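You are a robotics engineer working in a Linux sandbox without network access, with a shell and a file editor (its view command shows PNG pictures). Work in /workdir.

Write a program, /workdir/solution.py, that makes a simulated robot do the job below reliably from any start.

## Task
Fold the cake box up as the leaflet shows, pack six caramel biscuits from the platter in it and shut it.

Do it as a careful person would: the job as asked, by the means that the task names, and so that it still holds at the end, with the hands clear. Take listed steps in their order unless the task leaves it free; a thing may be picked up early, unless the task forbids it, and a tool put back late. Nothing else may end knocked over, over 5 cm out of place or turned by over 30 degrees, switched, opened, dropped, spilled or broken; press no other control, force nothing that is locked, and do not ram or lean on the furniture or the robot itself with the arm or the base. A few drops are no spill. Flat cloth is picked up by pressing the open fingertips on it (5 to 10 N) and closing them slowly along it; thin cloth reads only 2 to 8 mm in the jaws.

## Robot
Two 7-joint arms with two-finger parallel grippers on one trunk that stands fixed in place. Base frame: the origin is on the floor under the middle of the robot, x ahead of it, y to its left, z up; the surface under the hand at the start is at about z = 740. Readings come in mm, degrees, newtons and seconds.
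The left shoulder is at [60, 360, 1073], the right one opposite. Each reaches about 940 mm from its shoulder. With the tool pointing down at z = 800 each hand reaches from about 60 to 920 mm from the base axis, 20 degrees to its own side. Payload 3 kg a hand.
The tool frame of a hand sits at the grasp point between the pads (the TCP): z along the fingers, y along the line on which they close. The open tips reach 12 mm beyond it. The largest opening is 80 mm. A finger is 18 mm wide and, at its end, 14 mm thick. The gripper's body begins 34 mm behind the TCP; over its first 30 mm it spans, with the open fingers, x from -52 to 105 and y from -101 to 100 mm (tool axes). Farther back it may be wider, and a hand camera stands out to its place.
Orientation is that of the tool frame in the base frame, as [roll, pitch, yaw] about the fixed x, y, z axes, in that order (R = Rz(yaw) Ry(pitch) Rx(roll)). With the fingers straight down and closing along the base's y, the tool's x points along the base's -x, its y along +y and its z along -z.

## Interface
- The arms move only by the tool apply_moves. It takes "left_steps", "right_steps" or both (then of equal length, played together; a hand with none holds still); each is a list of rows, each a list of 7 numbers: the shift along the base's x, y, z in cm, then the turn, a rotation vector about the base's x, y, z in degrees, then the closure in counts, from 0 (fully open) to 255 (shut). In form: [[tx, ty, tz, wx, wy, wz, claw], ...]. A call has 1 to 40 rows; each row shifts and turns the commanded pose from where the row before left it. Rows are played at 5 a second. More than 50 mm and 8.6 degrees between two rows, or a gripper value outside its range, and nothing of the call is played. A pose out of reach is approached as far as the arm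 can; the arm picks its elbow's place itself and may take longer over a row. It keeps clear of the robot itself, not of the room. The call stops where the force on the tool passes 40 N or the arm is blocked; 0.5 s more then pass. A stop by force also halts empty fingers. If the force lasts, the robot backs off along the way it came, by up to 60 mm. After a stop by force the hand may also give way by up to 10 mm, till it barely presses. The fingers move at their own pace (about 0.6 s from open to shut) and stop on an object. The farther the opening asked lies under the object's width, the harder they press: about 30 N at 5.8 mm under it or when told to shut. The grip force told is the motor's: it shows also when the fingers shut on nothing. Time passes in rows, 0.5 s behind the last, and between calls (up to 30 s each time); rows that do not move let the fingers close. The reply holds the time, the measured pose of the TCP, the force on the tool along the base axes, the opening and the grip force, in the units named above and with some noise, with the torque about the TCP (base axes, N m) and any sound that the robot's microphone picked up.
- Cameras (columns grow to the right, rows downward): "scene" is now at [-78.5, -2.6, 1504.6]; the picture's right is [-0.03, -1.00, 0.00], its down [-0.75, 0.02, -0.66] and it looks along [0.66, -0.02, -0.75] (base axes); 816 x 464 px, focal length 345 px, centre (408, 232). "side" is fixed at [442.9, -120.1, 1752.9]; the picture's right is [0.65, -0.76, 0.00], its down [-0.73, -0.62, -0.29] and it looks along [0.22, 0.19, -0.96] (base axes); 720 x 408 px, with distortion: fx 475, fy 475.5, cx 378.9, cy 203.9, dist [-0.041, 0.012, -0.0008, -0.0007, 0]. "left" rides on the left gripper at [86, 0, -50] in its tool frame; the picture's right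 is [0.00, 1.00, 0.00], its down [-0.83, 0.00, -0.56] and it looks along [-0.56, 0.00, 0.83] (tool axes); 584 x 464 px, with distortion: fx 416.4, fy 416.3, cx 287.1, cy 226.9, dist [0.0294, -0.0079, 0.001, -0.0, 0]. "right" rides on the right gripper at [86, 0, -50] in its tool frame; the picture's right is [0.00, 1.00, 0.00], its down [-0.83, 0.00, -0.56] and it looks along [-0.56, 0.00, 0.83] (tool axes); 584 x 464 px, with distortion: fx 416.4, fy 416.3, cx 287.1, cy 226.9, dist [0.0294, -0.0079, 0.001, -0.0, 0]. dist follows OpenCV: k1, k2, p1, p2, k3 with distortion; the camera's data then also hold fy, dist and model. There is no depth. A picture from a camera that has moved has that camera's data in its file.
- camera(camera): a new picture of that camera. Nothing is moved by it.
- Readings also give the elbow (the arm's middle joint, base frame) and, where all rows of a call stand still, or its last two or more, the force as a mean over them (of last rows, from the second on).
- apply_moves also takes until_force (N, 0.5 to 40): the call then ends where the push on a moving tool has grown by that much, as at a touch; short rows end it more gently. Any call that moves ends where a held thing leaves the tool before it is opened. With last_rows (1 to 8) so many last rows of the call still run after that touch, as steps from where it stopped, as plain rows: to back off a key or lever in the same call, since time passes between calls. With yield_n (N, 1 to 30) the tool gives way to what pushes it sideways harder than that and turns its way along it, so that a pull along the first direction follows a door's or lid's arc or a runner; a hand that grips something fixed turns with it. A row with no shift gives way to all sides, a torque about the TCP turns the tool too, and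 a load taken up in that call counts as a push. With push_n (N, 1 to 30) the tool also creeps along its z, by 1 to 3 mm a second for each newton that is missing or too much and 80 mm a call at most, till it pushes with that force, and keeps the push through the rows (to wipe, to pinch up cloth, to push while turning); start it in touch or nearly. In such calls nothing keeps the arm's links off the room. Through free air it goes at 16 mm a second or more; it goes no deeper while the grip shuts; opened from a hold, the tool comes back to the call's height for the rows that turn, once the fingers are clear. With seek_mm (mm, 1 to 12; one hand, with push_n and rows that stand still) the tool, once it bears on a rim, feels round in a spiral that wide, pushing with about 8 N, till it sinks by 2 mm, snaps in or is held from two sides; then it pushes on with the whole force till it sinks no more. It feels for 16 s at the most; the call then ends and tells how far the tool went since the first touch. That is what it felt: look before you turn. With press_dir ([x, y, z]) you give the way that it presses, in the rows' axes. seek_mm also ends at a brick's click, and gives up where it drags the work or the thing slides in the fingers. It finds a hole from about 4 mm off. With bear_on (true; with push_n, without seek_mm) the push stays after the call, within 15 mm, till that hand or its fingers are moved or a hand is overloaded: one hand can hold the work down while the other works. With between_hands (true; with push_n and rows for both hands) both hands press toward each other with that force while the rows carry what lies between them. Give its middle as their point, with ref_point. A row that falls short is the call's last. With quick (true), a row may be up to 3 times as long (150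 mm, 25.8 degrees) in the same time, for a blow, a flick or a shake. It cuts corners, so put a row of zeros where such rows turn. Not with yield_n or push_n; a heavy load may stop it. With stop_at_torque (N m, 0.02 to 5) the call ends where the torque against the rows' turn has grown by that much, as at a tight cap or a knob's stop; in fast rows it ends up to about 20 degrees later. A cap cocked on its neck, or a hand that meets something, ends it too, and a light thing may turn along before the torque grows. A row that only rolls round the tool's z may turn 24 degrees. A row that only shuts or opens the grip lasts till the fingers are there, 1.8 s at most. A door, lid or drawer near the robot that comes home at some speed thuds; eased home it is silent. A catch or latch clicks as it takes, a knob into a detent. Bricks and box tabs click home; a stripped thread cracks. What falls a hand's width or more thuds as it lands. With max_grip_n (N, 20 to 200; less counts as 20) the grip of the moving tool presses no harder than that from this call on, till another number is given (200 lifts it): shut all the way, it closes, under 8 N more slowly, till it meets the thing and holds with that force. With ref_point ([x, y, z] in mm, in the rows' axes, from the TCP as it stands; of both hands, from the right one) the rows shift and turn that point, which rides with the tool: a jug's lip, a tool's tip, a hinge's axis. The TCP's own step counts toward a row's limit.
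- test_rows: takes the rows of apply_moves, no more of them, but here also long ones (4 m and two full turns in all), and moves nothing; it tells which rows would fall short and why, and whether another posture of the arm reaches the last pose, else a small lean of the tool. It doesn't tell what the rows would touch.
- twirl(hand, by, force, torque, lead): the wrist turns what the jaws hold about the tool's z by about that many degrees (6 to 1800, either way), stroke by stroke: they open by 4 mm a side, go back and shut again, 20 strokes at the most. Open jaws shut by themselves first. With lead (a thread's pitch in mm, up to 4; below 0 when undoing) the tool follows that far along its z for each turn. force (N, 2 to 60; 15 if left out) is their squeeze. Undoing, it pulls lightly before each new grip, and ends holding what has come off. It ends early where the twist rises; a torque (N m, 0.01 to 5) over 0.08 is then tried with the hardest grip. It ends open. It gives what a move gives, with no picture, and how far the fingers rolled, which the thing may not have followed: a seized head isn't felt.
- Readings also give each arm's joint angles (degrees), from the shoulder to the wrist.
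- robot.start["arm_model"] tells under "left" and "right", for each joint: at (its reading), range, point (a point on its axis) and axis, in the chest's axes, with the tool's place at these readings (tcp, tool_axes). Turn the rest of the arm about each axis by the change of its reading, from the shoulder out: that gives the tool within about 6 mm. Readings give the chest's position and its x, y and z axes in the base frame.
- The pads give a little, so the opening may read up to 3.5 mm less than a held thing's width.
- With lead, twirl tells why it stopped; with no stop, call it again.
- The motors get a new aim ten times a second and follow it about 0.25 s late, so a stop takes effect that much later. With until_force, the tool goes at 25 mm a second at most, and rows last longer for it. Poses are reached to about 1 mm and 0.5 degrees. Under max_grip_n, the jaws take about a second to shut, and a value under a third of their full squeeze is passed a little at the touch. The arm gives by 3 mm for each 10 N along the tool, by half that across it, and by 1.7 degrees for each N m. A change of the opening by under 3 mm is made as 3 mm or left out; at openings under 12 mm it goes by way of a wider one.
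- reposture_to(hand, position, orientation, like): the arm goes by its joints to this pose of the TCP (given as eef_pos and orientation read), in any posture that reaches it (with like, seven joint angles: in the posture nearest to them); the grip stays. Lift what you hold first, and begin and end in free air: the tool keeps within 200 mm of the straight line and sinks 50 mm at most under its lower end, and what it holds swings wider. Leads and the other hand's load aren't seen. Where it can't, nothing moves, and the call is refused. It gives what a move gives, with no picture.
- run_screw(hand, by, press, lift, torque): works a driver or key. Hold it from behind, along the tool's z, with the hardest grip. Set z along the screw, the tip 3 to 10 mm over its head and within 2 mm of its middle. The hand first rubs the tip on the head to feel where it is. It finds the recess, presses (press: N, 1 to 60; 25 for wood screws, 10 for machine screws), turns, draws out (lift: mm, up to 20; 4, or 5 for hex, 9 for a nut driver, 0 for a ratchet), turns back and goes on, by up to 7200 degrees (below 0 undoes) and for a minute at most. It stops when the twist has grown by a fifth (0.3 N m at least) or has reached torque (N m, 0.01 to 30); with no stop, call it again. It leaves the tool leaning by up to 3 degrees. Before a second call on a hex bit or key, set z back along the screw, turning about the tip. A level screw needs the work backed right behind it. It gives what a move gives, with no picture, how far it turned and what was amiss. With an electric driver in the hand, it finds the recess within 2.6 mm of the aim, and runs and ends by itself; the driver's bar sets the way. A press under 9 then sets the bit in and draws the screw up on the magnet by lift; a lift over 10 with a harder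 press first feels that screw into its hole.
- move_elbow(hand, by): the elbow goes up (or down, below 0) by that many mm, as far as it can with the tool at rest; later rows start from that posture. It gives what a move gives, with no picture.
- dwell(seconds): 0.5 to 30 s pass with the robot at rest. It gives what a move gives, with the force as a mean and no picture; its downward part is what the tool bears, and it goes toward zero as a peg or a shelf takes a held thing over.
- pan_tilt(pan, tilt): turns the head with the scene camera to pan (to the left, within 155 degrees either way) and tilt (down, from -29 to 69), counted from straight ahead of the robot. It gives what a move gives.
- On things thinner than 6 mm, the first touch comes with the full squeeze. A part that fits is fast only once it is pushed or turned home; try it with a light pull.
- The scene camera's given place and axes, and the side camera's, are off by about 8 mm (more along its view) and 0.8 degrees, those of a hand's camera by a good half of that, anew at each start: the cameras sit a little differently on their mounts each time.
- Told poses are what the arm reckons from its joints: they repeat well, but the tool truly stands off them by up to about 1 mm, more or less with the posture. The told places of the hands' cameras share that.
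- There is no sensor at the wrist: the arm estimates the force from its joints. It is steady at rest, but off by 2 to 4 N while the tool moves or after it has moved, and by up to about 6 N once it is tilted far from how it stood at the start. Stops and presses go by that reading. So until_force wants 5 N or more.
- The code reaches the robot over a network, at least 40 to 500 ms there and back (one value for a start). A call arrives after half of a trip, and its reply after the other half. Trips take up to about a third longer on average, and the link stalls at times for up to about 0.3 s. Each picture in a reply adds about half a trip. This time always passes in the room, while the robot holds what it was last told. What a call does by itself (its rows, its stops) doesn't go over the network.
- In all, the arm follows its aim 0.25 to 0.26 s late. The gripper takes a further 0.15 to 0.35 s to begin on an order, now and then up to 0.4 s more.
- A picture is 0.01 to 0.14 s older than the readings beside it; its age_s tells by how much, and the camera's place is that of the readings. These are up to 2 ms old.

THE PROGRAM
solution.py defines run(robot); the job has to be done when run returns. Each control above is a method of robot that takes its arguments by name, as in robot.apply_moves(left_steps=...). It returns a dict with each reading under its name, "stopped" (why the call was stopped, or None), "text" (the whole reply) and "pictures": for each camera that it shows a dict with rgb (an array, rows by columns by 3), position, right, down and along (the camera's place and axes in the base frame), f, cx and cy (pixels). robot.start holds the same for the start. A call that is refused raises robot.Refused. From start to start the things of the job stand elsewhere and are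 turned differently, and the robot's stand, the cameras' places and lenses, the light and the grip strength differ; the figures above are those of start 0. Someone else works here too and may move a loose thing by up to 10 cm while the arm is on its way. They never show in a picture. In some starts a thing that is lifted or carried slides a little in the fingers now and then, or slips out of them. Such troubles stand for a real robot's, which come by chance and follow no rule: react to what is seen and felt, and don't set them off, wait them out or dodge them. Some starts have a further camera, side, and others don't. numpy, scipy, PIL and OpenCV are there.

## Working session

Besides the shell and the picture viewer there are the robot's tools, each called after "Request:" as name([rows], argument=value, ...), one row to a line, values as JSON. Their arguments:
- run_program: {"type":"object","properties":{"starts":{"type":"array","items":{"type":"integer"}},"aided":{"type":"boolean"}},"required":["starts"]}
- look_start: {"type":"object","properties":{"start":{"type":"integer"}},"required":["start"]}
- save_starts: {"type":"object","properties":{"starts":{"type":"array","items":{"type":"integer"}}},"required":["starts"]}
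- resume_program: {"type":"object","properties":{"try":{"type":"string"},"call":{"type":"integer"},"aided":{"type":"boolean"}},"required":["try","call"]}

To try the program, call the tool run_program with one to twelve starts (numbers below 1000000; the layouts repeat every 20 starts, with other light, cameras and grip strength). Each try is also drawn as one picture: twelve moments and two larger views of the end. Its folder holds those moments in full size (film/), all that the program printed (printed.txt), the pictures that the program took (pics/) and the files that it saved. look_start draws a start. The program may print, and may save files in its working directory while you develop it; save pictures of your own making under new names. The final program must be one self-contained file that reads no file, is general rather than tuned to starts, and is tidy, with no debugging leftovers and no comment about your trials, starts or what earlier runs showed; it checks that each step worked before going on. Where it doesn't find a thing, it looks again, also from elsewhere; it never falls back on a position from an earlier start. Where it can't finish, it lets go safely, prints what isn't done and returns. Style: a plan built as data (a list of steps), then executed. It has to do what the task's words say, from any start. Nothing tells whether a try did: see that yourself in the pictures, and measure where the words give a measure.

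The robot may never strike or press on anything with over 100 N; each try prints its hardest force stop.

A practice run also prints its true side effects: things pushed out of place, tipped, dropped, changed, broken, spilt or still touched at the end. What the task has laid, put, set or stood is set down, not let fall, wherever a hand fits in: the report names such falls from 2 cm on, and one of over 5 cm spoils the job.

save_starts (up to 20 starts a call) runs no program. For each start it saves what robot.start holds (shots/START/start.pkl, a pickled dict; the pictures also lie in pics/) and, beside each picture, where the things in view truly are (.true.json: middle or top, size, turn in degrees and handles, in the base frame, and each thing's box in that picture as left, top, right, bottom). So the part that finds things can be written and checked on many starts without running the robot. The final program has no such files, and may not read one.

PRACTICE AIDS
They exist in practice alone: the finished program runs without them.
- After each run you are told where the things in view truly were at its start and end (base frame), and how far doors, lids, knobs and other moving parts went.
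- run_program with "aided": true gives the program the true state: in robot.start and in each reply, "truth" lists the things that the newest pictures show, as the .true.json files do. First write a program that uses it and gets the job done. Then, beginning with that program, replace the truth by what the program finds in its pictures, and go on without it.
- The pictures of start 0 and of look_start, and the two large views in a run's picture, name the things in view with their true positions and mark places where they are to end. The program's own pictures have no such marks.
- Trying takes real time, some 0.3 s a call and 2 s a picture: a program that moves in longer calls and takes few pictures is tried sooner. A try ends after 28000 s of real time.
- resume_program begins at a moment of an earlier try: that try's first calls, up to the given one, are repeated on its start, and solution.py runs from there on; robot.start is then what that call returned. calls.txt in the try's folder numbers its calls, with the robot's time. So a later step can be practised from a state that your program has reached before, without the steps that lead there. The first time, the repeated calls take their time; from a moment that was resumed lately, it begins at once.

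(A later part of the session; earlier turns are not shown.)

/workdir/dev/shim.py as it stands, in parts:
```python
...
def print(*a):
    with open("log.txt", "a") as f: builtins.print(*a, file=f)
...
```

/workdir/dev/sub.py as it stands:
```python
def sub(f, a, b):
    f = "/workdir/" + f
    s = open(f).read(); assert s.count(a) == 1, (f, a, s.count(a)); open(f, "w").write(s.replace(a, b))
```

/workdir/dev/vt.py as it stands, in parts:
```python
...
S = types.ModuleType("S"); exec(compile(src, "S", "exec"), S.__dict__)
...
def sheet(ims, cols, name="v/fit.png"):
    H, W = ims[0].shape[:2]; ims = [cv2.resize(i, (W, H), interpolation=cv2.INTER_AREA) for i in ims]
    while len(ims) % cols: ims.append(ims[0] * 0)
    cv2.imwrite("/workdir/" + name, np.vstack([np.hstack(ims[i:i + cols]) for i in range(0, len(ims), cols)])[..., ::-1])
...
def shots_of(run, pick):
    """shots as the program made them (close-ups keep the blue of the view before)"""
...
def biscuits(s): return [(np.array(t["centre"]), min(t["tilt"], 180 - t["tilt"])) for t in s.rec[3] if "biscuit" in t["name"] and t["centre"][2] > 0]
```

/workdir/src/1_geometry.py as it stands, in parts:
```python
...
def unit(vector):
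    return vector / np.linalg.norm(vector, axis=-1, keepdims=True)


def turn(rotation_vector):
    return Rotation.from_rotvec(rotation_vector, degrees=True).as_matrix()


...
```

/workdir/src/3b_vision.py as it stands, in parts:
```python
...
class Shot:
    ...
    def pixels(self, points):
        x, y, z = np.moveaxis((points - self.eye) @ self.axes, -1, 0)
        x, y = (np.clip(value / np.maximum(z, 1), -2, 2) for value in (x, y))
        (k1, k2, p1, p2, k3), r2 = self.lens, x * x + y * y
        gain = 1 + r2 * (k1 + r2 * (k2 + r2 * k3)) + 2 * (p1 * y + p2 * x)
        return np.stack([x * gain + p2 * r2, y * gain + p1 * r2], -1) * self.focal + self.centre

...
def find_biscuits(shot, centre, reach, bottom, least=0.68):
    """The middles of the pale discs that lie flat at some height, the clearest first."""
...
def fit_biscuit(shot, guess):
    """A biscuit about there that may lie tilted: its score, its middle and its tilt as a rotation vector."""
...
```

```bash
cd /workdir; cat src/4_steps.py
```

```text
# --------------------------------------------------------------------------
# Moving the box
# --------------------------------------------------------------------------

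def drag(job, goal):
    """Slide the blank over the table, under one hand at each end."""
    hands = job.hands
    pins = {"left": standing(0, 250, CARD, aim(0, (20 if hands.frame.x < 540 else -12) * EX)),
            "right": standing(0, -179, CARD, aim(90, 12 * EY))}
    job.approach(**{hand: shift(pin, 9 * EZ) for hand, pin in pins.items()})
    start = hands.frame
    hands.go(pace=4, **{hand: hands.pressing(hand, pin, 3.5) for hand, pin in pins.items()})
    hands.carry(HANDS, [start.toward(goal, share) for share in np.linspace(0, 1.08, 7)[1:]], pace=8)
    hands.go(**{hand: shift(hands.here(hand), 100 * EZ) for hand in HANDS})


def pinch_side(job, hand, side, y, lean=15, height=20):
    """Take a side wall between the pads, which also stands it upright."""
    toward = OUTWARD[hand]
    job.approach(**{hand: at((side * SIDE, y, height), aim(-90 * toward, lean * toward * EY), 44)})
    job.hands.jaws(hand, 0)
    if not 1.5 < job.hands.width(hand) < 6:
        raise Trouble("the side wall is not between the pads")


def let_go(hands, hand, opening=30):
    hands.jaws(hand, opening)
    hands.go(**{hand: shift(hands.here(hand), -90 * hands.here(hand).axes[:, 2])})


def carry(job, goal):
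    """Move the tray by its far side wall, just clear of the table."""
    hands = job.hands
    pinch_side(job, "left", FAR, 30, lean=10)
    start = hands.frame
    hands.go(left=shift(hands.here("left"), 3 * EZ))
    hands.carry(["left"], [start.toward(goal, share) for share in np.linspace(0, 1, 13)[1:]])
    hands.go(left=shift(hands.here("left"), -4 * EZ))
    let_go(hands, "left")


def push_inland(job, way):
    """Slide the shut box from the table's edge, with two fingertips on its near side."""
    start = at((-SIDE - 20, 0, 22), aim(0), 60)
    job.approach(right=start)
    job.hands.go(pace=5, right=shift(start, (way + 10) * EX))
    job.hands.go(pace=20, right=[shift(start, (way - 10) * EX), shift(start, (way - 10) * EX + 80 * EZ)])
    job.hands.frame = Place(*job.hands.frame.world(way * EX)[:2], job.hands.frame.yaw)


# --------------------------------------------------------------------------
# Folding
# --------------------------------------------------------------------------

def pusher(out, lean, aside=np.zeros(3)):
    """Tool axes for pushing a flap that points `out`: leant that way, jaws along the crease."""
    return aim(bearing(out), aside, lean * out)


def sweep(hinge, out, angle, axes, length, floor=None):
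    """The pose of a shut hand that has pushed a flap up to an angle from beneath."""
    normal, along = EZ * cos(angle) - out * sin(angle), out * cos(angle) + EZ * sin(angle)
    root, finger, corners = vec(*hinge) - CARD / 2 * normal, axes[:, 2], tip_corners(axes, 0)
    if finger @ normal < 0:     # the flap's edge rides on the side of the fingers
        tip = root + length * along + 12 * finger - FINGER_HALF * np.sign(axes[2, 0]) * axes[:, 0]
    else:                       # their tips bear on its face
        tip = root + (length - 12) * along - normal * (corners @ normal).max()
    if floor is not None:
        tip += finger * max(0, floor - tip[2] - corners[:, 2].min()) / finger[2]
    return at(tip, axes)


def lever_far_side(job):
    """Pin the far side to the table and tip the rest up about its crease."""
    hands = job.hands
    pin = standing(106, 60, CARD, aim(180, 20 * EX))

    def hook(angle):
        point = (SIDE - 213 * cos(angle), -65, 213 * sin(angle))
        return at(point, aim(180, -(45 + max(0, angle) / 3) * EX), spot=(FINGER_HALF, 0))

    def yielding(angle):
        if angle > 35:
            return hands.pressing("left", pin, ramp(angle, [35, 50], [1.5, 6]))
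        return shift(hands.pressing("left", pin, 1.5), 25 * math.tan(math.radians(35 - max(angle, 0))) * EZ)

    job.approach(left=shift(pin, 9 * EZ), right=shift(hook(-4), -35 * EX))
    hands.go(pace=5, left=hands.pressing("left", pin, 6), right=hook(-4))
    hands.go(rest=8, right=[hook(angle) for angle in range(-4, 61, 4)])
    angles = np.linspace(60, -4, 17)
    hands.go(left=[yielding(angle) for angle in angles], right=[hook(angle) for angle in angles])
    hands.go(left=shift(hands.here("left"), 60 * EZ), right=shift(hook(-4), -35 * EX))


def fold_side(job, side, top, dwell):
    """Hold the base down and sweep a side wall up to `top` degrees."""
    hands = job.hands
    first = min(36, job.folds["near side"]) - 12 if side == NEAR else min(36, job.folds["far side"]) - 3
    holder, worker = HANDS if side == NEAR else HANDS[::-1]
    out, apart, over = side * EX, -side * EY, top > 90
    pin = standing(*(40 * apart - 40 * over * out)[:2], CARD, aim(bearing(out), 12 * apart))
    axes = pusher(out, 45 if side == NEAR else 40, -10 * over * apart)

    def arc(angle):
        return sweep(SIDE * out - 40 * apart + HINGE * EZ, out, angle, axes, 48.1, None if side == NEAR else 1.5)

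    job.approach(**{worker: shift(arc(first), 25 * out), holder: shift(pin, 9 * EZ)})
    hands.press(holder, pin, 18)
    hands.go(pace=8, **{worker: arc(first)})
    hands.go(rest=4, **{worker: [arc(angle) for angle in np.linspace(first, top, round((top - first) / 6))]})
    hands.wait(dwell)
    clear = shift(arc(0.42 * top), 15 * out)
    hands.go(**{worker: [arc(angle) for angle in np.linspace(top, 0.42 * top, 8)] + [clear]})
    hands.go(**{worker: shift(clear, 60 * EZ), holder: shift(hands.here(holder), 90 * EZ)})


def fold_ears(job, end):
    """Hold the blank down at its other end and turn both ears of one end in."""
    hands = job.hands
    holder, worker = HANDS if end == FRONT else HANDS[::-1]
    pin = standing(0, 158, CARD, aim(0, 12 * EX), 80) if end == FRONT else standing(0, -150, CARD, aim(0, 12 * EX), 60)

    def turned(side, angle):
        along, normal = vec(-side * sin(angle), end * cos(angle), 0), vec(side * cos(angle), end * sin(angle), 0)
        axes = aim(-end * (90 + side * ramp(angle, [35, 90], [55, 0])), ramp(angle, [60, 100], [4, 0]) * normal)
        finger = np.sign(axes[:, 1] @ (along if angle < 90 else -side * EX))
        edge = -np.sign(axes[:, 0] @ (normal if angle < 90 else end * EY))
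        point = vec(side * 91, end * 91, 13) + 34 * along + CARD / 2 * normal
        return at(point, axes, 64, (FINGER_HALF * edge, 32 * finger))

    job.approach(**{holder: shift(pin, 9 * EZ)})
    hands.press(holder, pin, 16)
    for side in (FAR, NEAR):
        beside = shift(turned(side, 0), 22 * side * EX)
        hands.fly(worker, beside)
        hands.go(**{worker: [beside] + [turned(side, angle) for angle in np.linspace(0, 150, 21)]})
        hands.wait(8)
        hands.go(**{worker: [turned(side, angle) for angle in np.linspace(150, 100, 7)] + [shift(turned(side, 100), 60 * EZ)]})


def hold_tray(job):
    """Hold the tray down by its far side wall."""
    pinch_side(job, "left", FAR, 55)
    job.hands.go(left=shift(job.hands.here("left"), -2 * EZ))


def square_near_side(job):
    pinch_side(job, "right", NEAR, -45)
    job.hands.wait(3)
    let_go(job.hands, "right")


def lift_front_wall(job):
    """Hook under the corner of the front wall that overhangs the table's edge."""
    hands = job.hands

    def hook(angle):
        point = (-77, -WALL - 82 * cos(angle), 82 * sin(angle) - 8)
        return at(point, aim(180, -45 * EX), spot=(FINGER_HALF, -FINGER))

    hold_tray(job)
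    hands.reach("right", shift(hook(-4), -30 * EX))
    hands.go(pace=8, right=hook(-4))
    hands.go(rest=5, right=[hook(angle) for angle in np.linspace(-4, 70, 13)])
    clear = shift(hook(24), -30 * EX)
    hands.go(right=[hook(angle) for angle in np.linspace(70, 24, 7)] + [clear, shift(clear, 80 * EZ)])
    let_go(hands, "left")


def roll_front_wall(job):
    """Stand the front wall up, roll the inner wall over the ears and click its tabs home."""
    hands, x, opening = job.hands, -10, 36
    outer_face = (0, opening / 2 + FINGER)

    def rising(angle):
        axes = aim(0, -25 * EY)
        along, outside = vec(0, -cos(angle), sin(angle)), vec(0, -sin(angle), -cos(angle))
        edge = vec(x, -WALL, HINGE) + 104 * along + CARD / 2 * outside
        return at(edge + 12 * (axes[:, 2] if angle < 65 else -along), axes, opening, outer_face)

    def rolling(angle):
        axes = aim(0, -ramp(angle, [20, 90], [25, 0]) * EY)
        along, outside = vec(0, sin(angle), cos(angle)), vec(0, -cos(angle), sin(angle))
        point = vec(x, -WALL, 50.3) + 43 * along + outside * (CARD / 2 + max(0, FINGER * (axes[:, 1] @ outside)))
        return at(point, axes, opening, outer_face)

    def astride(y, z, lean, width):
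        return at((x, y, z), aim(0, lean * EY), width)

    hold_tray(job)
    hands.reach("right", shift(rising(job.folds["front wall"] - 5), -15 * EY))
    hands.go(rest=2, right=[rising(angle) for angle in np.linspace(job.folds["front wall"] - 5, 90, 10)])
    hands.go(rest=2, right=[rolling(angle) for angle in np.linspace(0, 90, 13)])
    hands.go(pace=5, rest=2, right=[astride(-83.5, 30, 0, opening), astride(-85, 15, 0, opening)])
    hands.clicks = 0
    for _ in range(4):
        hands.go(rest=3, right=astride(-86, 13, 10, 30))
        hands.go(rest=5, right=astride(-89, 12, 10, 0))
        for y, lean in ((-90, 5), (-90, 0), (-90, -5), (-90, -10), (-91, 0)):
            hands.go(rest=3, right=astride(y, 12, lean, 0))
        if hands.clicks >= 2:
            break
    hands.jaws("right", 30)
    hands.go(right=[shift(hands.here("right"), 50 * EZ), shift(hands.here("right"), vec(0, -60, 90))])
    let_go(hands, "left")
    if hands.clicks < 2:
        raise Trouble("the tabs did not click")


def behind_lid(angle, length, lean, height=HINGE):
    """The left hand's pose for pushing the lid up about a crease at the back, at some height."""
    axes = aim(-90, ramp(angle, [0, 20], [-12, 0]) * EX, ramp(angle, [0, 20], [40, lean]) * EY)
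    return sweep((-40, WALL, height), EY, angle, axes, length)


def get_under_lid(job, under):
    """Hold the tray by its near side and put the left hand under the lid's overhanging corner."""
    pinch_side(job, "right", NEAR, -58, lean=28, height=35)
    job.hands.reach("left", shift(under, 40 * EY))
    job.hands.go(pace=8, left=under)


def crease_back_wall(job):
    """Raise the back wall with the lid, then lay it back to get at the lid's flaps."""
    hands, axes = job.hands, aim(-90, 15 * EX)
    arc = [behind_lid(angle, 267, ramp(angle, [40, 80], [50, 25])) for angle in np.linspace(0, 100, 21)]
    get_under_lid(job, behind_lid(-1.5, 267, 50))
    hands.go(left=arc)
    hands.wait(3)
    clear = shift(arc[3], 45 * EY)
    hands.go(left=arc[:2:-1] + [clear, standing(0, 380, 220, axes), standing(40, 180, 220, axes)])
    hands.go(left=[standing(40, WALL + 90 * cos(angle), CARD + 90 * sin(angle), axes) for angle in (60, 45, 30, 15, 4)])
    hands.press("left", standing(40, WALL + 90, CARD, axes), 15)
    hands.wait(10)
    hands.go(pace=20, left=standing(40, 180, 100, axes))
    let_go(hands, "right")


def fold_lid_flap(job, out, top, dwell):
    """Hold the lid down and sweep a wing or the tuck flap, where it overhangs the table."""
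    hands = job.hands
    side = out[0]
    holder, worker = HANDS[::-1] if side == FAR else HANDS
    if side:
        hinge, axes, elbow = (side * LID_SIDE, 280, HINGE), pusher(out, 35), 50
        pin = standing(-22 * side, 198, CARD, aim(bearing(out), -3 * EY, -16 * out))
    else:
        hinge, axes, elbow = (-35, LID_END, HINGE), pusher(out, 40, -15 * EX), 25
        pin = standing(35, 198, CARD, aim(90, 10 * EX))

    def arc(angle):
        return sweep(hinge, out, angle, axes, 40)

    beside = shift(arc(-8), 16 * out)
    job.approach({worker: elbow, holder: 40}, **{worker: shift(beside, 100 * EZ), holder: shift(pin, 9 * EZ)})
    hands.press(holder, pin, 24)
    hands.go(**{worker: beside})
    hands.go(pace=8, **{worker: arc(-8)})
    hands.go(rest=4, **{worker: [arc(angle) for angle in np.linspace(-8, top, 28)]})
    hands.wait(dwell)
    hands.go(**{worker: [arc(angle) for angle in np.linspace(top, 80, 12)] + [shift(arc(80), 10 * out + 60 * EZ)]})
    hands.go(**{holder: shift(hands.here(holder), 90 * EZ)})


# --------------------------------------------------------------------------
# Packing and shutting
# --------------------------------------------------------------------------

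SPOTS = np.array([(x, y) for y in (55, 5, -45) for x in (34, -34)], float)
ON_SPOT = 7.0
HOVER = 72.0            # height of the fingertips that takes a biscuit well over the walls
ASTRIDE = 56.0          # opening for coming down round a biscuit
PINCH = BISCUIT - 2.5   # opening that holds it with about 8 N


def distances(points, others):
    """From each point to the nearest of some others."""
    return np.linalg.norm(np.reshape(points, (-1, 1, 2)) - others, axis=2).min(1, initial=np.inf)


def free_spin(spin, point, others):
    """A turn of the hand at which its fingers find room beside a biscuit; the present one if that will do."""
    def room(spin):
        fingers = point + (ASTRIDE + FINGER) / 2 * np.outer((-1, 1), (-sin(spin), cos(spin)))
        from_walls = np.abs((np.abs(fingers) - (SIDE, WALL - 4)).max(1))
        return min(15, *from_walls, *(distances(fingers, others) - BISCUIT / 2))

    return max((spin, 0, 90, 45, 135, 22, 67, 112, -22), key=room)


def empty_spots(packed):
    return SPOTS[distances(SPOTS, packed) > ON_SPOT]


def take_biscuit(job, guess):
    """Centre the open fingers over a biscuit, clear of its neighbours, and take it lightly by its rim."""
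    hands, spin = job.hands, 0
    hands.fly("right", at((*guess, HOVER), aim(spin), ASTRIDE))
    for _ in range(5):
        hands.go(right=at((*guess, HOVER), aim(spin), ASTRIDE))
        middle, bottom, others = job.eyes.biscuit_below(guess)
        roomy = free_spin(spin, middle, others)
        if math.dist(middle, guess) < 4 and roomy == spin:
            break
        guess, spin = middle, roomy
    else:
        raise Trouble("the hand could not be centred over the biscuit")
    hands.go(right=at((*middle, HOVER - 8), aim(spin), ASTRIDE))
    hands.feel("right", at((*middle, bottom + 6), aim(spin), ASTRIDE))
    hands.jaws("right", BISCUIT + 3, grip=20)
    hands.jaws("right", PINCH)
    if not hands.holds("right"):
        raise Trouble("no biscuit is between the pads")
    return (*middle, spin)


def pack(job):
    """Set the nearest biscuit down on the next spot. One astray in the tray goes first."""
    hands, packed = job.hands, job.eyes.packed
    spot, strays = empty_spots(packed)[0], packed[distances(packed, SPOTS) > ON_SPOT]
    start = take_biscuit(job, min(strays if len(strays) else job.eyes.loose_biscuits(), key=np.linalg.norm))
    way = np.linspace(start, (*spot, 90), 13)
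    heights = np.interp(np.abs((np.abs(way[:, :2]) - (SIDE, WALL)).max(1)), [50, 90], [HOVER, 48])
    path = [at((x, y, height), aim(spin), PINCH) for (x, y, spin), height in zip(way, heights)]
    hands.go(right=path + [at((*spot, 36), aim(90), PINCH)])
    hands.feel("right", at((*spot, CARD + 6.5), aim(90), PINCH))
    hands.jaws("right", 52)
    hands.go(pace=20, grip=200, right=at((*spot, 80), aim(90), 52))


def on_lid(gape, lean=8):
    """The right hand's pose with one fingertip on the lid near its front."""
    point = (45, -47, HEIGHT + CARD / 2 + 142 * sin(gape) + max(0, FINGER * sin(lean)))
    return at(point, aim(180, lean * EY), 44, (0, -22))


def lower_lid(hands, gape):
    hands.go(rest=2, right=[on_lid(angle) for angle in np.linspace(gape, -0.4, 8)])
    hands.wait(5)
    hands.go(pace=15, right=shift(hands.here("right"), 100 * EZ))


def press_lid(job):
    job.approach(right=on_lid(job.eyes.box.gape + 4))
    lower_lid(job.hands, job.eyes.box.gape)


def shut_lid(job):
    """Swing the lid over, tuck its flap in behind the front wall and press it down."""
    hands = job.hands

    def rising(angle):
        return behind_lid(angle, ramp(angle, [42, 60, 75, 90], [228, 205, 190, 130]), 50)

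    def leaning(angle):
        return behind_lid(angle, 81, ramp(angle, [110, 150], [50, 32]), HEIGHT)

    def tucking(gape, fold, behind=35.0, below=18.0):
        """One finger lies on the lid and the other on the tuck flap."""
        along, normal = vec(0, -cos(gape), sin(gape)), vec(0, sin(gape), cos(gape))
        crease = vec(45, WALL, HEIGHT) + LID * along
        upper = crease - behind * along + CARD / 2 * normal
        lower = (crease + below * (along * cos(fold) - normal * sin(fold))
                 + CARD / 2 * (normal * cos(fold) + along * sin(fold)))
        span = upper - lower
        return at((upper + lower) / 2, aim(180, bearing((span[1], -span[2])) * EY), np.linalg.norm(span))

    first = np.clip(job.folds["back wall"] - 10, -1.5, 70)
    get_under_lid(job, rising(first))
    hands.go(pace=20, left=[rising(angle) for angle in np.linspace(first, 90, 19)])
    hands.go(left=[leaning(angle) for angle in range(95, 131, 5)])
    hands.jaws("right", 24)
    hands.go(right=[shift(hands.here("right"), vec(0, -18, 32)), shift(hands.here("right"), vec(0, -170, 90))])
    hands.go(left=[leaning(angle) for angle in np.linspace(135, 156, 5)])
    taking = tucking(24, 40, 24, 26)
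    hands.fly("right", shift(taking, vec(0, -90, 60)))
    hands.go(right=[shift(taking, vec(0, -20, 25)), shift(taking, vec(0, 0, 6))])
    hands.go(pace=5, right=tucking(20, 40, 24, 26))
    backstop = at((20, WALL + CARD / 2, 44), aim(-90, 28 * EY), 80, (-FINGER_HALF, 0))
    hands.go(left=[shift(hands.here("left"), vec(0, 40, 30)), shift(backstop, vec(0, 25, 40)), shift(backstop, 12 * EY)])
    hands.go(pace=4, left=backstop)
    hands.go(rest=2, right=[tucking(20, fold, ramp(fold, [40, 100], [24, 35]), ramp(fold, [40, 70], [26, 18]))
                            for fold in np.linspace(40, 120, 9)])
    hands.go(rest=1, right=[tucking(gape, 120) for gape in np.linspace(20, 9.5, 7)])
    hands.go(pace=5, right=on_lid(9.5, -8))
    hands.go(left=shift(backstop, vec(0, 90, 90)))
    hands.go(pace=5, right=on_lid(9.5))
    lower_lid(hands, 9.5)
```

```bash
cd /workdir; cat src/5_plan.py; cat dev/shim.py dev/build.py dev/B dev/state.py dev/x1.py dev/t10.py; ls dev runs
```

```text
# --------------------------------------------------------------------------
# The plan
# --------------------------------------------------------------------------

# Stations are where the box has to lie; x counts from the table's near edge.
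Station = namedtuple("Station", "x y yaw slack_x slack_y slack_yaw")
SIDE_OUT = Station(63, 238, 0, 3.5, 10, 2.2)    # the near side overhangs the edge
INLAND = Station(118, 238, 0, 10, 12, 4)        # both hands reach their ears
LID_OUT = Station(245, 230, 90, 5, 12, 2.5)     # the lid's end overhangs the edge
CORNER_OUT = Station(90, 175, 15, 5, 10, 2)     # a corner of the lid overhangs it


class Step(namedtuple("Step", "label station action arguments folds packed gape", defaults=((), {}, 0, 360))):
    """A step has worked once the pictures show its `folds`, so many biscuits `packed` and no wider a `gape` of the lid.

    A fold is given by its least and its usual angle; one that ends up hidden has no least."""

    @property
    def usual(self):
        return {name: usual for name, (_, usual) in self.folds.items()}

    @property
    def least(self):
        return {name: least for name, (least, _) in self.folds.items() if least}


UPRIGHT = (72, 88)
SHUT = {"back wall": (78, 88), "lid": (70, 92), "tuck flap": (None, 88)}
PLAN = [
    Step("loosen the far side", SIDE_OUT, lever_far_side, (), {"far side": (16, 22)}),
    Step("crease the near side", SIDE_OUT, fold_side, (NEAR, 80, 0), {"near side": (27, 36)}),
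    Step("crease the far side", SIDE_OUT, fold_side, (FAR, 80, 0), {"far side": (29, 36)}),
    Step("stand the far side", SIDE_OUT, fold_side, (FAR, 157, 20), {"far side": (70, 82)}),
    Step("stand the near side", SIDE_OUT, fold_side, (NEAR, 157, 20), {"near side": (70, 82)}),
    Step("turn the front ears in", INLAND, fold_ears, (FRONT,), {"near front ear": UPRIGHT, "far front ear": UPRIGHT}),
    Step("turn the back ears in", INLAND, fold_ears, (BACK,), {"near back ear": UPRIGHT, "far back ear": UPRIGHT}),
    Step("square the near side", INLAND, square_near_side),
    Step("lift the front wall", SIDE_OUT, lift_front_wall, (), {"front wall": (22, 31)}),
    Step("lock the front wall", SIDE_OUT, roll_front_wall, (),
         {"front wall": (80, 90), "wall top": (None, 80), "inner wall": (None, 99)}),
    Step("crease the back wall", CORNER_OUT, crease_back_wall),
    Step("crease the tuck flap", LID_OUT, fold_lid_flap, (EY, 105, 0), {"tuck flap": (38, 53)}),
    Step("stand the near wing", LID_OUT, fold_lid_flap, (-EX, 172, 5), {"near wing": (86, 96)}),
    Step("stand the far wing", LID_OUT, fold_lid_flap, (EX, 172, 5), {"far wing": (86, 96)}),
    *[Step(f"pack biscuit {count}", CORNER_OUT, pack, packed=count) for count in range(1, len(SPOTS) + 1)],
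    Step("tuck the lid in", CORNER_OUT, shut_lid, (), SHUT, gape=12),
    Step("press the lid home", None, press_lid, (), SHUT, gape=4.5),
    Step("slide the box clear of the edge", None, push_inland, (45,)),
]
TRIES = 5


class Job:
    def __init__(self, robot):
        self.hands = Hands(robot)
        self.eyes = Eyes(robot, self.hands)

    @property
    def folds(self):
        return self.eyes.box.folds

    def approach(self, elbows=None, **poses):
        """Fly hands over some poses, see that the box is still in its place, and come down."""
        for hand, pose in poses.items():
            self.hands.fly(hand, pose, (elbows or {}).get(hand, 25))
        self.eyes.confirm(poses)
        self.hands.go(**poses)

    def bring(self, station):
        table = self.eyes.table
        goal = Place(*table.world((station.x, station.y, 0))[:2], table.yaw + station.yaw)
        for _ in range(5):
            if (np.abs(vec(*self.hands.frame) - goal) <= station[3:]).all():
                return
            (carry if self.folds["far side"] > 65 else drag)(self, goal)
            self.eyes.survey()
        raise Trouble("the box could not be brought to its place")

    def shows(self, step):
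        return (all(self.folds[name] >= least for name, least in step.least.items())
                and len(SPOTS) - len(empty_spots(self.eyes.packed)) >= step.packed and self.eyes.box.gape <= step.gape)

    def recover(self, step):
        """Get clear of the work and see how things stand."""
        self.hands.back_off()
        if self.eyes.table is None:
            self.eyes.calibrate()
            return
        self.hands.park()
        try:
            self.eyes.survey(watched=step.least)
        except Trouble:
            self.eyes.seek()
            self.eyes.survey(watched=step.least)

    def carry_out(self, step):
        lost = self.eyes.table is None
        for _ in range(TRIES):
            try:
                if lost:
                    self.recover(step)
                    lost = False
                if (step.folds or step.packed) and self.shows(step):
                    return
                if step.station:
                    self.bring(step.station)
                step.action(self, *step.arguments)
                self.eyes.survey(step.usual, step.least)
                if self.shows(step):
                    return
                print(f"{step.label}: the pictures do not show it done")
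            except Trouble as trouble:
                print(f"{step.label}: {trouble}")
                lost = True
        raise Trouble(f"{TRIES} tries to {step.label} failed")


def run(robot):
    job = Job(robot)
    for index, step in enumerate(PLAN):
        try:
            job.carry_out(step)
        except Trouble as trouble:
            job.hands.back_off()
            print(f"Stopped: {trouble}. Not done: {', '.join(later.label for later in PLAN[index:])}.")
            return
    print("The box is folded, packed with six biscuits and shut.")
# ---------------- dev shim: logging only
import builtins, pickle, time, traceback
def print(*a):
    with open("log.txt", "a") as f: builtins.print(*a, file=f)
np.set_printoptions(precision=1, suppress=True, linewidth=200)
NAMES = {"left side": "near side", "right side": "far side", "left front ear": "near front ear", "right front ear": "far front ear",
         "left back ear": "near back ear", "right back ear": "far back ear", "front wall": "front wall", "wall top": "wall top", "inner wall": "inner wall",
         "back wall": "back wall", "lid": "lid", "lid flap": "tuck flap", "left lid wing": "near wing", "right lid wing": "far wing"}
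ABBR = {n: "".join(w[0] for w in n.split()) for n in NAMES.values()}; ABBR["front wall"] = "FW"
_call = Hands.call
VERBOSE, SHOTS, LABEL, T0 = [False], [], [""], time.time()
def _logged(self, control, **arguments):
    try: _call(self, control, **arguments)
    finally:
        r = self.readings
        extra = [l[:110] for l in r["text"].split("\n") if l.strip() and not l.startswith(("stops so far", "time", "left_", "right_", "chest", "head", "left joints", "right joints"))]
        F = max(np.linalg.norm(self.force(h)) for h in HANDS)
        if extra or VERBOSE[0] or F > 33:
            s = f"   [{r['time']:.0f}] {control[:5]}"
            for h in HANDS:
                if h + "_steps" in arguments or arguments.get("hand") == h:
                    p = self.frame.local_pose(self.measured(h, 0))
                    s += f" {h[0].upper()}{(p.point + 12 * p.axes[:, 2]).round(0)} F{(self.force(h) @ self.frame.axes).round()} w{self.width(h):.1f}"
            print(s, extra or "")
Hands.call = _logged
class Spy:
    def __init__(self, robot): self.robot, self.hands = robot, None
    def __getattr__(self, name): return getattr(self.robot, name)
    def camera(self, camera):
        r = self.robot.camera(camera=camera)
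        SHOTS.append((LABEL[0], camera, r["pictures"][camera], r.get("truth"), {k: v for k, v in self.hands.readings.items() if k not in ("pictures", "truth", "text")}))
        return r
def told(n):
    place, folds = None, {}
    for rec in SHOTS[-n:]:
        for t in rec[3] or []:
            name = t["name"].replace("cake box ", "")
            if name in NAMES and "now" in t: folds[NAMES[name]] = t["now"]
            if name == "cake box": place = vec(*t["centre"][:2], t["yaw"])
    return place, folds
SHARE = [0]
_fit = fit_box
def fit_box(*a, **k):
    out = _fit(*a, **k); SHARE[0] = out[1]; return out
def tell(eyes, tag, n):
    place, folds = told(n); box = eyes.box
    print(f" {tag} [{eyes.hands.readings['time']:.0f}] #{len(SHOTS) - n}", vec(*box.place), "" if place is None else f"err{(vec(*box.place) - place).round(0) + 0}", f"{SHARE[0]:.2f}",
          " ".join(f"{ABBR[k]}{box.folds[k]:.0f}" + (f"/{folds[k]:.0f}" if k in folds and abs(folds[k] - box.folds[k]) > 2 else "") for k in Box.CREASES if abs(box.folds[k]) > 1.5 or abs(folds.get(k, 0)) > 2),
          eyes.packed.round().astype(int).tolist() if len(eyes.packed) else "")
_survey, _calibrate, _carry_out, _init, _run = Eyes.survey, Eyes.calibrate, Job.carry_out, Eyes.__init__, run
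def survey(self, *a, **k):
    try: _survey(self, *a, **k)
    finally: tell(self, "survey", 2)
def calibrate(self):
    _calibrate(self); tell(self, "calibrate", 5); print("   table", vec(*self.table), {k: v.round(2).tolist() for k, v in self.mounts.items()})
def carry_out(self, step):
    LABEL[0] = step.label; print("==", step.label, f"(real {time.time() - T0:.0f} s)"); _carry_out(self, step)
def init(self, robot, hands):
    spy = Spy(robot); spy.hands = hands; _init(self, spy, hands)
Eyes.survey, Eyes.calibrate, Job.carry_out, Eyes.__init__ = survey, calibrate, carry_out, init
def save():
    for rec in SHOTS: rec[2]["rgb"] = np.asarray(rec[2]["rgb"], np.uint8)
    pickle.dump(SHOTS, open("shots.pkl", "wb"))
def run(robot):
    try: _run(robot)
    except Exception: print(traceback.format_exc())
    finally: save()
#!/usr/bin/env python3
"""build.py [extra files...] : src/*.py + extras -> solution.py"""
import glob, sys
text = "".join(open(f).read() for f in sorted(glob.glob("/workdir/src/*.py")))
text += "".join(open(f).read() + "\n" for f in sys.argv[1:])
open("/workdir/solution.py", "w").write(text.rstrip() + "\n")
#!/bin/bash
# brief log: only lines that are not routine
for d in /workdir/runs/${1}_*; do echo "### $d"; awk '/^==/{lab=$0; next} /^ survey|^ calibrate|^   table/{next} /heard: click/ && !/stopped/{next} {if(lab!=""){print lab; lab=""}; print}' $d/log.txt | cut -c1-${2:-230}; done
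#!/usr/bin/env python3
"""state.py run line-pattern : print code that restores a Job from a run's log (last survey before/at the pattern)"""
import sys, re, glob
log = open(glob.glob(f"/workdir/runs/{sys.argv[1]}*/log.txt")[0]).read().split("\n")
table = [l for l in log if l.startswith("   table")][-1]
end = [i for i, l in enumerate(log) if sys.argv[2] in l][0]
line = [l for l in log[:end + 1] if l.startswith((" survey", " calibrate"))][-1]
nums = lambda s: [float(v) for v in s.split()]
print(f'''def restore(robot):
    job = Job(robot); eyes = job.eyes
    eyes.table = Place(*{nums(re.search(r"\[(.*?)\]", table).group(1))})
    eyes.mounts.update({{k: vec(*v) for k, v in {table[table.index("{"):]}.items()}})
    folds = dict.fromkeys(Box.NAMES, 0.0); back = {{v: k for k, v in ABBR.items()}}
    folds.update({{back[a]: float(b) for a, b in {re.findall(r" ([A-Za-z]+)(-?\d+)", line)}}})
    eyes.settle_on(Box({nums(re.search(r"#\d+ \[(.*?)\]", line).group(1))}, folds))
    eyes.packed = np.reshape({(re.search(r"(\[\[.*\]\])", line) or [0, "[]"])[1]}, (-1, 2)).astype(float)
    for cam in CAMERAS: eyes.blues[cam] = eyes.shot("scene").blue
    return job
''')
def run(robot):
  try:
    job = restore(robot); hands, eyes = job.hands, job.eyes
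    hands.back_off(); eyes.survey()
    place = eyes.box.place
    def where(cam="right"):
        eyes.shot(cam)
        all_ = [(place.local(vec(*t["centre"])), t["tilt"]) for t in SHOTS[-1][3] if "biscuit" in t["name"]]
        return [b for b in all_ if distances(b[0][:2], SPOTS[:5])[0] > 12]
    p = where("scene")[0][0]
    for k, (x, y, moving) in enumerate(((-34, -124, 1), (-34, -108, 0), (-34, -100, 0), (-34, -94, 0), (-34, -88, 0), (-34, -82, 0), (-34, -74, 0), (-34, -66, 0),
                                         (-34, -114, 1), (-34, -104, 1), (-34, -94, 1), (-34, -84, 1), (0, -60, 0), (-34, -28, 0))):
        LABEL[0] = f"drop {k}"
        try:
            hands.reach("right", at((*p[:2], HOVER), aim(0), ASTRIDE))
            start = take_biscuit(job, p[:2])
            hands.go(right=[at((*start[:2], HOVER), aim(start[2]), PINCH), at((x, y - 120 * moving, HOVER), aim(90), PINCH)])
            if moving:
                hands.go(pace=30, right=[at((x, y - 60, HOVER), aim(90), PINCH), at((x, y - 30, HOVER), aim(90), 54), at((x, y + 60, HOVER), aim(90), 54)])
            else: hands.jaws("right", 54)
            hands.go(right=at((x, y, HOVER + 10), aim(90), ASTRIDE)); hands.wait(1)
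            LABEL[0] = f"lies {k}"
            b = where() or where("scene")
            print("#### release", k, x, y, moving, "lies", [(q.round().tolist(), t) for q, t in b])
            hands.go(right=at((x, y, HOVER + 10), aim(0), ASTRIDE)); where()
            p, tilt = b[0]
            LABEL[0] = f"fix {k}"
            if tilt > 12:
                hands.go(right=at((*p[:2], HOVER), aim(90), ASTRIDE)); where()
                hands.feel("right", at((*p[:2], p[2] - 4), aim(90), ASTRIDE))
                hands.jaws("right", BISCUIT + 3, grip=20); hands.jaws("right", PINCH)
                print("   holds", hands.holds("right"), hands.width("right"), hands.readings["right_gripper_force"])
                hands.go(pace=20, right=[at((*p[:2], HOVER + 14), aim(90), PINCH), at((30, -170, HOVER + 14), aim(90), PINCH), at((30, -170, 40), aim(90), PINCH)])
                hands.feel("right", at((30, -170, p[2] - 4 - 3 * (p[1] > -94)), aim(90), PINCH)); hands.jaws("right", 56)
                hands.go(right=at((30, -170, HOVER), aim(90), 56))
                b = where() or where("scene"); print("   laid", [(q.round().tolist(), t) for q, t in b]); p = b[0][0]
        except Trouble as t:
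            print("TROUBLE", t); hands.back_off(); b = where("scene") or where(); print("   ", b); p = b[0][0]
  except Exception: print(traceback.format_exc())
  finally: save()
from vt import *
data = []
for run in ("046_start6", "048_start8", "048_start17", "048_start5", "048_start18"):
    data += shots_of(run, lambda i, rec, close: close and rec[0].startswith("pack") and rec[1] == "right" and rec[4]["right_eef_pos"][2] < 840)
tilted = shots_of("053", lambda i, rec, close: close and i in (7, 8, 10, 11, 13, 14))
def test(data, show=False):
    E = []
    for s in data:
        tcp = np.array(s.rec[4]["right_eef_pos"]); c, tilt = min(biscuits(s), key=lambda b: np.linalg.norm(b[0][:2] - tcp[:2]))
        f = S.find_biscuits(s, c, 30, 8, 0.3)
        if not len(f): print("none", s.i); continue
        t0 = time.time(); score, m, t = S.fit_biscuit(s, f[0])
        away = S.unit((c - s.eye) * [1, 1, 0]); side = np.cross(S.EZ, away)
        E.append([score, (m - c) @ away, (m - c) @ side, (m - c)[2], t @ side, t @ away])
        if show: print(s.i, np.array(E[-1]), tilt, round(np.linalg.norm(t)), f"{time.time() - t0:.2f}s")
    return np.array(E)
for S.RIM_HALF, S.RIM_RADIUS, S.RIM_UP in ((2, 22, 6), (1, 22, 6), (2, 22.4, 6), (1.5, 22.2, 6)):
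    E = test(data); print(S.RIM_HALF, S.RIM_RADIUS, len(E), "median", np.median(E, 0), "sd", E.std(0), "min", E[:, 0].min())
test(tilted, True)
dev:
B
L
build.py
colours.py
dry.py
e1.py
edges.py
fake.py
layouts.py
lib0.py
lib1.py
lib2.py
m0.pkl
reach.py
sheet.py
shim.py
shim_old.py
state.py
steps.py
sub.py
t1.py
t10.py
t2.py
t3.py
t4.py
t5.py
t6.py
t7.py
t8.py
t9.py
vis.py
vt.py
x.py
x0.py
x1.py
x_all.py

runs:
002_start0
003_start0
004_start0
005_start0
006_start0
007_start0
008_start0
009_start0
010_start0
011_start0
012_start0
013_start0
014_start0
015_start17
016_start0
017_start0
018_start0
019_start0
020_start0
021_start0
022_start0
023_start0
024_start0
025_start0
026_start0
027_start0
028_start0
029_start0
030_start0
031_start0
032_start0
033_start0
034_start0
035_start0
036_start0
037_start0
038_start0
039_start0
040_start0
041_start0
042_start0
043_start0
044_start0
045_start10
045_start15
045_start19
045_start3
045_start5
045_start6
046_start0
046_start6
047_start6
048_start17
048_start18
048_start5
048_start8
049_start8
050_start8
051_start18
051_start25
051_start38
051_start45
051_start5
052_start8
053_start8
```

```bash
cd /workdir; dev/B 048 250; cat dev/vt.py; cat dev/e1.py | head -30
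```

```text
### /workdir/runs/048_start17
== pack biscuit 1 (real 743 s)
   [934] apply R[  18. -319.   29.] F[1. 0. 2.] w62.1 ['stopped in row 6 (right hand): the force on the tool changed by as much as was asked; the commanded pose now l']
pack biscuit 1: a move was stopped: stopped in row 6 (right hand): the force on the tool changed by as much as was asked; the commanded pose now lies on the row's line, as far along as the tool got
== slide the box clear of the edge (real 994 s)
The box is folded, packed with six biscuits and shut.
### /workdir/runs/048_start18
== pack biscuit 2 (real 827 s)
   [1010] apply R[-14. -76.  66.] F[-1. -1.  0.] w39.0 ['heard: crash', 'stopped in row 31 (right hand): the held thing left the tool; the commanded pose is now the measured one']
pack biscuit 2: a move was stopped: stopped in row 31 (right hand): the held thing left the tool; the commanded pose is now the measured one
== pack biscuit 6 (real 946 s)
pack biscuit 6: no further biscuit was found
pack biscuit 6: no further biscuit was found
pack biscuit 6: no further biscuit was found
pack biscuit 6: no further biscuit was found
pack biscuit 6: no further biscuit was found
Stopped: 5 tries to pack biscuit 6 failed. Not done: pack biscuit 6, tuck the lid in, press the lid home, slide the box clear of the edge.
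### /workdir/runs/048_start5
== pack biscuit 1 (real 822 s)
   [1113] apply R[ -68. -416.   42.] F[-1. -0. -1.] w40.5 ['stopped in row 4 (right hand): the held thing left the tool; the commanded pose is now the measured one']
pack biscuit 1: a move was stopped: stopped in row 4 (right hand): the held thing left the tool; the commanded pose is now the measured one
== pack biscuit 2 (real 883 s)
   [1180] apply R[ -46. -319.   41.] F[-2. -1.  1.] w38.4 ['stopped in row 6 (right hand): the held thing left the tool; the commanded pose is now the measured one']
pack biscuit 2: a move was stopped: stopped in row 6 (right hand): the held thing left the tool; the commanded pose is now the measured one
== slide the box clear of the edge (real 1120 s)
The box is folded, packed with six biscuits and shut.
### /workdir/runs/048_start8
== pack biscuit 6 (real 876 s)
   [1134] apply R[  17. -280.   17.] F[ 0. -0. -1.] w39.2 ['heard: crash', 'stopped in row 1 (right hand): the force on the tool passed its limit at 62 N (the readings are from after the']
pack biscuit 6: a move was stopped: stopped in row 1 (right hand): the force on the tool passed its limit at 62 N (the readings are from after the stop); the commanded pose is now the measured one
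pack biscuit 6: a pose is out of reach
pack biscuit 6: no further biscuit was found
pack biscuit 6: no further biscuit was found
pack biscuit 6: no further biscuit was found
Stopped: 5 tries to pack biscuit 6 failed. Not done: pack biscuit 6, tuck the lid in, press the lid home, slide the box clear of the edge.
"""offline vision helpers"""
import sys, pickle, glob, time, numpy as np, cv2
sys.path.insert(0, "/workdir")
src = "".join(open(f).read() for f in sorted(glob.glob("/workdir/src/*.py")))
import types
S = types.ModuleType("S"); exec(compile(src, "S", "exec"), S.__dict__)
np.set_printoptions(precision=2, suppress=True, linewidth=200)
NAMES = {"left side": "near side", "right side": "far side", "left front ear": "near front ear", "right front ear": "far front ear",
         "left back ear": "near back ear", "right back ear": "far back ear", "front wall": "front wall", "wall top": "wall top", "inner wall": "inner wall",
         "back wall": "back wall", "lid": "lid", "lid flap": "tuck flap", "left lid wing": "near wing", "right lid wing": "far wing"}
def load(run): return pickle.load(open(sorted(glob.glob(f"/workdir/runs/{run}*/shots.pkl"))[0], "rb"))
def shot(rec):
    tag, cam, pic, truth, r = rec
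    s = S.Shot(pic, cam, r[cam + "_width"] if cam in S.HANDS else None); s.rgb = pic["rgb"]; s.tag = tag; return s
def truth(recs):
    place, folds, T = None, {}, {}
    for rec in recs:
        for t in rec[3] or []:
            n = t["name"].replace("cake box ", ""); T[n] = t
            if n in NAMES and "now" in t: folds[NAMES[n]] = t["now"]
            if n == "cake box": place = [*t["centre"][:2], t["yaw"]]
    if place is None: return None, folds
    # sharpen the place from the flat parts' centres and pivots
    A, B = [[0, 0]], [place[:2]]
    flat = lambda n: abs(folds.get(n, 9)) < 0.6
    for n, k, p, need in (("front wall", "pivot", (0, -94.6), []), ("back wall", "pivot", (0, 94.6), []), ("left side", "pivot", (-89.4, 0), []), ("right side", "pivot", (89.4, 0), []),
                          ("lid", "pivot", (0, 144.1), ["back wall"]), ("lid flap", "pivot", (0, 321.5), ["lid"]), ("wall top", "pivot", (0, -143.4), ["front wall"]), ("inner wall", "pivot", (0, -150.4), ["front wall"])):
        if n in T and k in T[n] and all(flat(m) for m in need) and T[n][k][2] < 744: A.append(p); B.append(T[n][k][:2])
    A, B = np.array(A, float), np.array(B, float)
    if len(A) > 2:
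        a, b = A - A.mean(0), B - B.mean(0); yaw = np.arctan2((a[:, 0] * b[:, 1] - a[:, 1] * b[:, 0]).sum(), (a * b).sum())
        R = np.array([[np.cos(yaw), -np.sin(yaw)], [np.sin(yaw), np.cos(yaw)]]); place = [*(B.mean(0) - R @ A.mean(0)), np.degrees(yaw)]
    return S.Place(*place), folds
def draw(s, box, k=2, found=True):
    im = cv2.resize(np.ascontiguousarray(s.rgb), None, fx=k, fy=k, interpolation=cv2.INTER_CUBIC)
    p, out, gap = box.edges(s.eye); q = (s.pixels(p) + 0.5) * k - 0.5
    for (u, v), g in zip(q, gap):
        if g > 6 and abs(u) < 5000 and abs(v) < 5000: cv2.circle(im, (int(round(u * 8)), int(round(v * 8))), 9, (0, 255, 0) if np.isinf(g) else (255, 0, 255), -1, cv2.LINE_AA, 3)
    return im
def sheet(ims, cols, name="v/fit.png"):
    H, W = ims[0].shape[:2]; ims = [cv2.resize(i, (W, H), interpolation=cv2.INTER_AREA) for i in ims]
    while len(ims) % cols: ims.append(ims[0] * 0)
    cv2.imwrite("/workdir/" + name, np.vstack([np.hstack(ims[i:i + cols]) for i in range(0, len(ims), cols)])[..., ::-1])
FLAT = {n: 0.0 for n in S.Box.NAMES[1:]}
import re
def mounts(run):
    run = {"052": "048_start8", "053": "048_start8"}.get(run[:3], run)
    l = [l for l in open(glob.glob(f"/workdir/runs/{run}*/log.txt")[0]) if l.startswith("   table")][-1]
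    return {k: np.array(v) for k, v in eval(l[l.index("{"):]).items()}
def shots_of(run, pick):
    """shots as the program made them (close-ups keep the blue of the view before)"""
    R, M, blues, out = load(run), mounts(run), {}, []
    for i, rec in enumerate(R):
        close = rec[1] != "scene" and rec[4][rec[1] + "_eef_pos"][2] < 930
        if close or pick(i, rec, False):
            if close and not pick(i, rec, True): continue
            if close:
                j = max(k for k in range(i) if R[k][1] == rec[1] and R[k][4][rec[1] + "_eef_pos"][2] >= 930)
                blue = shot(R[j]).blue
            s = S.Shot(rec[2], rec[1], rec[4][rec[1] + "_width"] if rec[1] != "scene" else None, blue if close else None)
            s.rgb, s.rec, s.i = rec[2]["rgb"], rec, i; s.mount(M[rec[1]]); out.append(s)
    return out
def biscuits(s): return [(np.array(t["centre"]), min(t["tilt"], 180 - t["tilt"])) for t in s.rec[3] if "biscuit" in t["name"] and t["centre"][2] > 0]
from sub import sub
F2, F3a, F3b, F4, F5 = ("src/" + n for n in ("2_arms.py", "3a_blank.py", "3b_vision.py", "4_steps.py", "5_plan.py"))
def between(f, a, b, new):
    s = open("/workdir/" + f).read(); i = s.index(a); j = s.index(b, i) if b else len(s)
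    open("/workdir/" + f, "w").write(s[:i] + new + s[j:])
sub(F3b, '''        self.light, self.warmth = logs[..., :2].mean(2), warmth - self.blue      # warmth: 0 on the table, 0.8 on card
''', '''        self.light, self.warmth = logs[..., :2].mean(2), warmth - self.blue      # warmth: 0 on the table, 0.8 on card
        self.pale = self.light + 0.6 * np.minimum(self.warmth, 0.55)
''')
between(F3b, "def find_biscuits", "def find_table_edge", '''CIRCLE = np.array([(cos(angle), sin(angle), 0) for angle in range(0, 360, 10)])


def rim_score(inner, outer, warmth):
    """How much rings (first axis) look like a biscuit's rim: paler inside than out, and creamy in the middle."""
    return np.nan_to_num(np.clip((inner - outer) / 0.3, -1, 1)).mean(0) * (np.abs(warmth - 0.7) < 0.35).mean(0)


def find_biscuits(shot, centre, reach, bottom, least=0.68):
    """The middles of the pale discs that lie flat at some height, the clearest first."""
    step, margin = 1.5, 21
    grid = table_grid(centre, reach + margin * step, step, bottom + BISCUIT_RIM)
    pale, warmth, size = shot.look(shot.pale, grid), shot.look(shot.warmth, grid), len(grid) - 2 * margin

    def ring(layer, radius):
        corners = margin + np.round(radius / step * CIRCLE).astype(int)
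        return np.array([layer[row:row + size, column:column + size] for row, column, _ in corners])

    score = cv2.GaussianBlur(rim_score(ring(pale, 19), ring(pale, 25), ring(warmth, 12)), (0, 0), 1)
    peaks = (score == cv2.dilate(score, np.ones((35, 35)))) & (score > least)
    return grid[margin:-margin, margin:-margin][peaks][np.argsort(-score[peaks])]
```

```bash
cd /workdir/dev; cat > t11.py <<'E'
from vt import *
S.RIM_HALF, S.RIM_RADIUS, S.RIM_UP = 1.5, 22.2, 6
data = []
for run in ("046_start6", "048_start8", "048_start17", "048_start5", "048_start18", "051_start18", "051_start25", "051_start38", "051_start45", "051_start5"):
    try: d = shots_of(run, lambda i, rec, close: close and rec[0].startswith("pack") and rec[1] == "right" and rec[4]["right_eef_pos"][2] < 840)
    except Exception as e: print(run, e); continue
    for s in d: s.run = run
    data += d
ims = []
for s in data:
    tcp = np.array(s.rec[4]["right_eef_pos"]); c, tilt = min(biscuits(s), key=lambda b: np.linalg.norm(b[0][:2] - tcp[:2]))
    f = S.find_biscuits(s, c, 30, 8, 0.3)
    if not len(f): print("none", s.i); continue
    score, m, t = S.fit_biscuit(s, f[0])
    away = S.unit((c - s.eye) * [1, 1, 0]); side = np.cross(S.EZ, away)
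    e = np.array([score, (m - c) @ away, (m - c) @ side, (m - c)[2], t @ side, t @ away, (f[0] - c) @ away, (f[0] - c) @ side])
    bad = np.abs(e[1:4]).max() > 2.5 or np.abs(e[4:6]).max() > 8
    if bad:
        print(s.run, s.i, e, tilt, np.linalg.norm(c[:2] - tcp[:2]).round(), c[2])
        im = cv2.resize(np.ascontiguousarray(s.rgb), None, fx=1, fy=1)
        R = S.turn(t)
        for p in s.pixels(m + 6 * R[:, 2] + 22.2 * S.CIRCLE @ R.T): cv2.circle(im, tuple(int(v) for v in p), 1, (255, 0, 0), -1)
        ims.append(im)
print(len(data), len(ims))
sheet(ims[:9], 3)
E
python3 t11.py
```

```text
051_start18 list index out of range
051_start25 list index out of range
051_start38 list index out of range
051_start45 list index out of range
051_start5 list index out of range
046_start6 102 [  0.86  -2.54   1.47   0.52 -10.07   2.16   0.44   1.43] 0 0.0 758.0
046_start6 106 [  0.75  -2.25   1.02  -0.04 -11.4   -0.2    0.42   1.44] 0 1.0 758.0
046_start6 110 [  0.84  -2.27   2.05  -0.62 -11.68   0.8   -1.03   1.86] 0 0.0 758.0
046_start6 114 [ 0.72  0.76 11.11  1.    0.    0.    0.89 10.57] 0 72.0 758.0
046_start6 118 [  0.85  -2.73   1.19  -0.01 -12.14   3.21   0.4    1.45] 0 2.0 758.0
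046_start6 122 [  0.82  -1.67   1.34   0.02 -13.89   1.08   0.43   1.44] 0 1.0 758.0
048_start8 102 [ 0.98  2.44 -0.03 -3.45  0.    0.    0.    0.  ] 0 2.0 758.0
048_start8 106 [ 1.    3.25 -0.03 -3.44  0.    0.    0.    0.  ] 0 3.0 758.0
048_start17 95 [ 0.98  2.76  0.86 -1.79 -3.15  0.23  0.37  1.45] 0 2.0 758.0
048_start5 94 [ 1.    2.62 -0.67 -1.23  0.    0.    1.46 -0.35] 0 2.0 758.0
048_start5 98 [ 0.99  2.86 -0.72 -1.24  0.    0.    1.46 -0.34] 0 2.0 758.0
048_start5 106 [ 0.98  3.44 -0.91 -2.86 -1.21  0.73  1.46 -0.36] 0 2.0 758.0
048_start5 118 [ 0.99  3.42 -0.48 -1.79  0.    0.    1.46 -0.35] 0 1.0 758.0
048_start18 90 [  0.8   -3.     1.08  -0.03 -11.4    0.22   0.37   1.45] 0 0.0 758.0
048_start18 94 [  0.83  -2.79   0.15   0.01 -13.59   0.47   0.     0.  ] 0 2.0 758.0
048_start18 95 [  0.81  -2.69   0.41   0.01 -13.34  -0.04   0.     0.  ] 0 1.0 758.0
048_start18 99 [  0.86  -2.8    0.5    0.02 -13.44   3.53   0.     0.  ] 0 3.0 758.0
048_start18 100 [  0.82  -2.15   0.55   0.01 -13.34  -0.13   0.     0.  ] 0 1.0 758.0
048_start18 104 [  0.86  -2.67   0.61   0.03 -14.13   2.33   0.     0.  ] 0 2.0 758.0
048_start18 105 [  0.82  -2.55   0.4   -0.02 -12.37   0.08   0.     0.  ] 0 1.0 758.0
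048_start18 109 [  0.74  -3.41   0.56   0.58 -13.34  -0.34  -1.08   1.83] 0 1.0 758.0
048_start18 110 [  0.78  -3.22   0.66  -0.01 -12.46  -0.76   0.33   1.46] 0 2.0 758.0
048_start18 114 [  0.78  -3.22   1.31  -0.02 -12.2    2.84  -1.04   1.85] 0 3.0 758.0
048_start18 115 [  0.81  -3.23   0.82  -0.03 -11.92  -1.69  -1.13   1.8 ] 0 1.0 758.0
40 24
```

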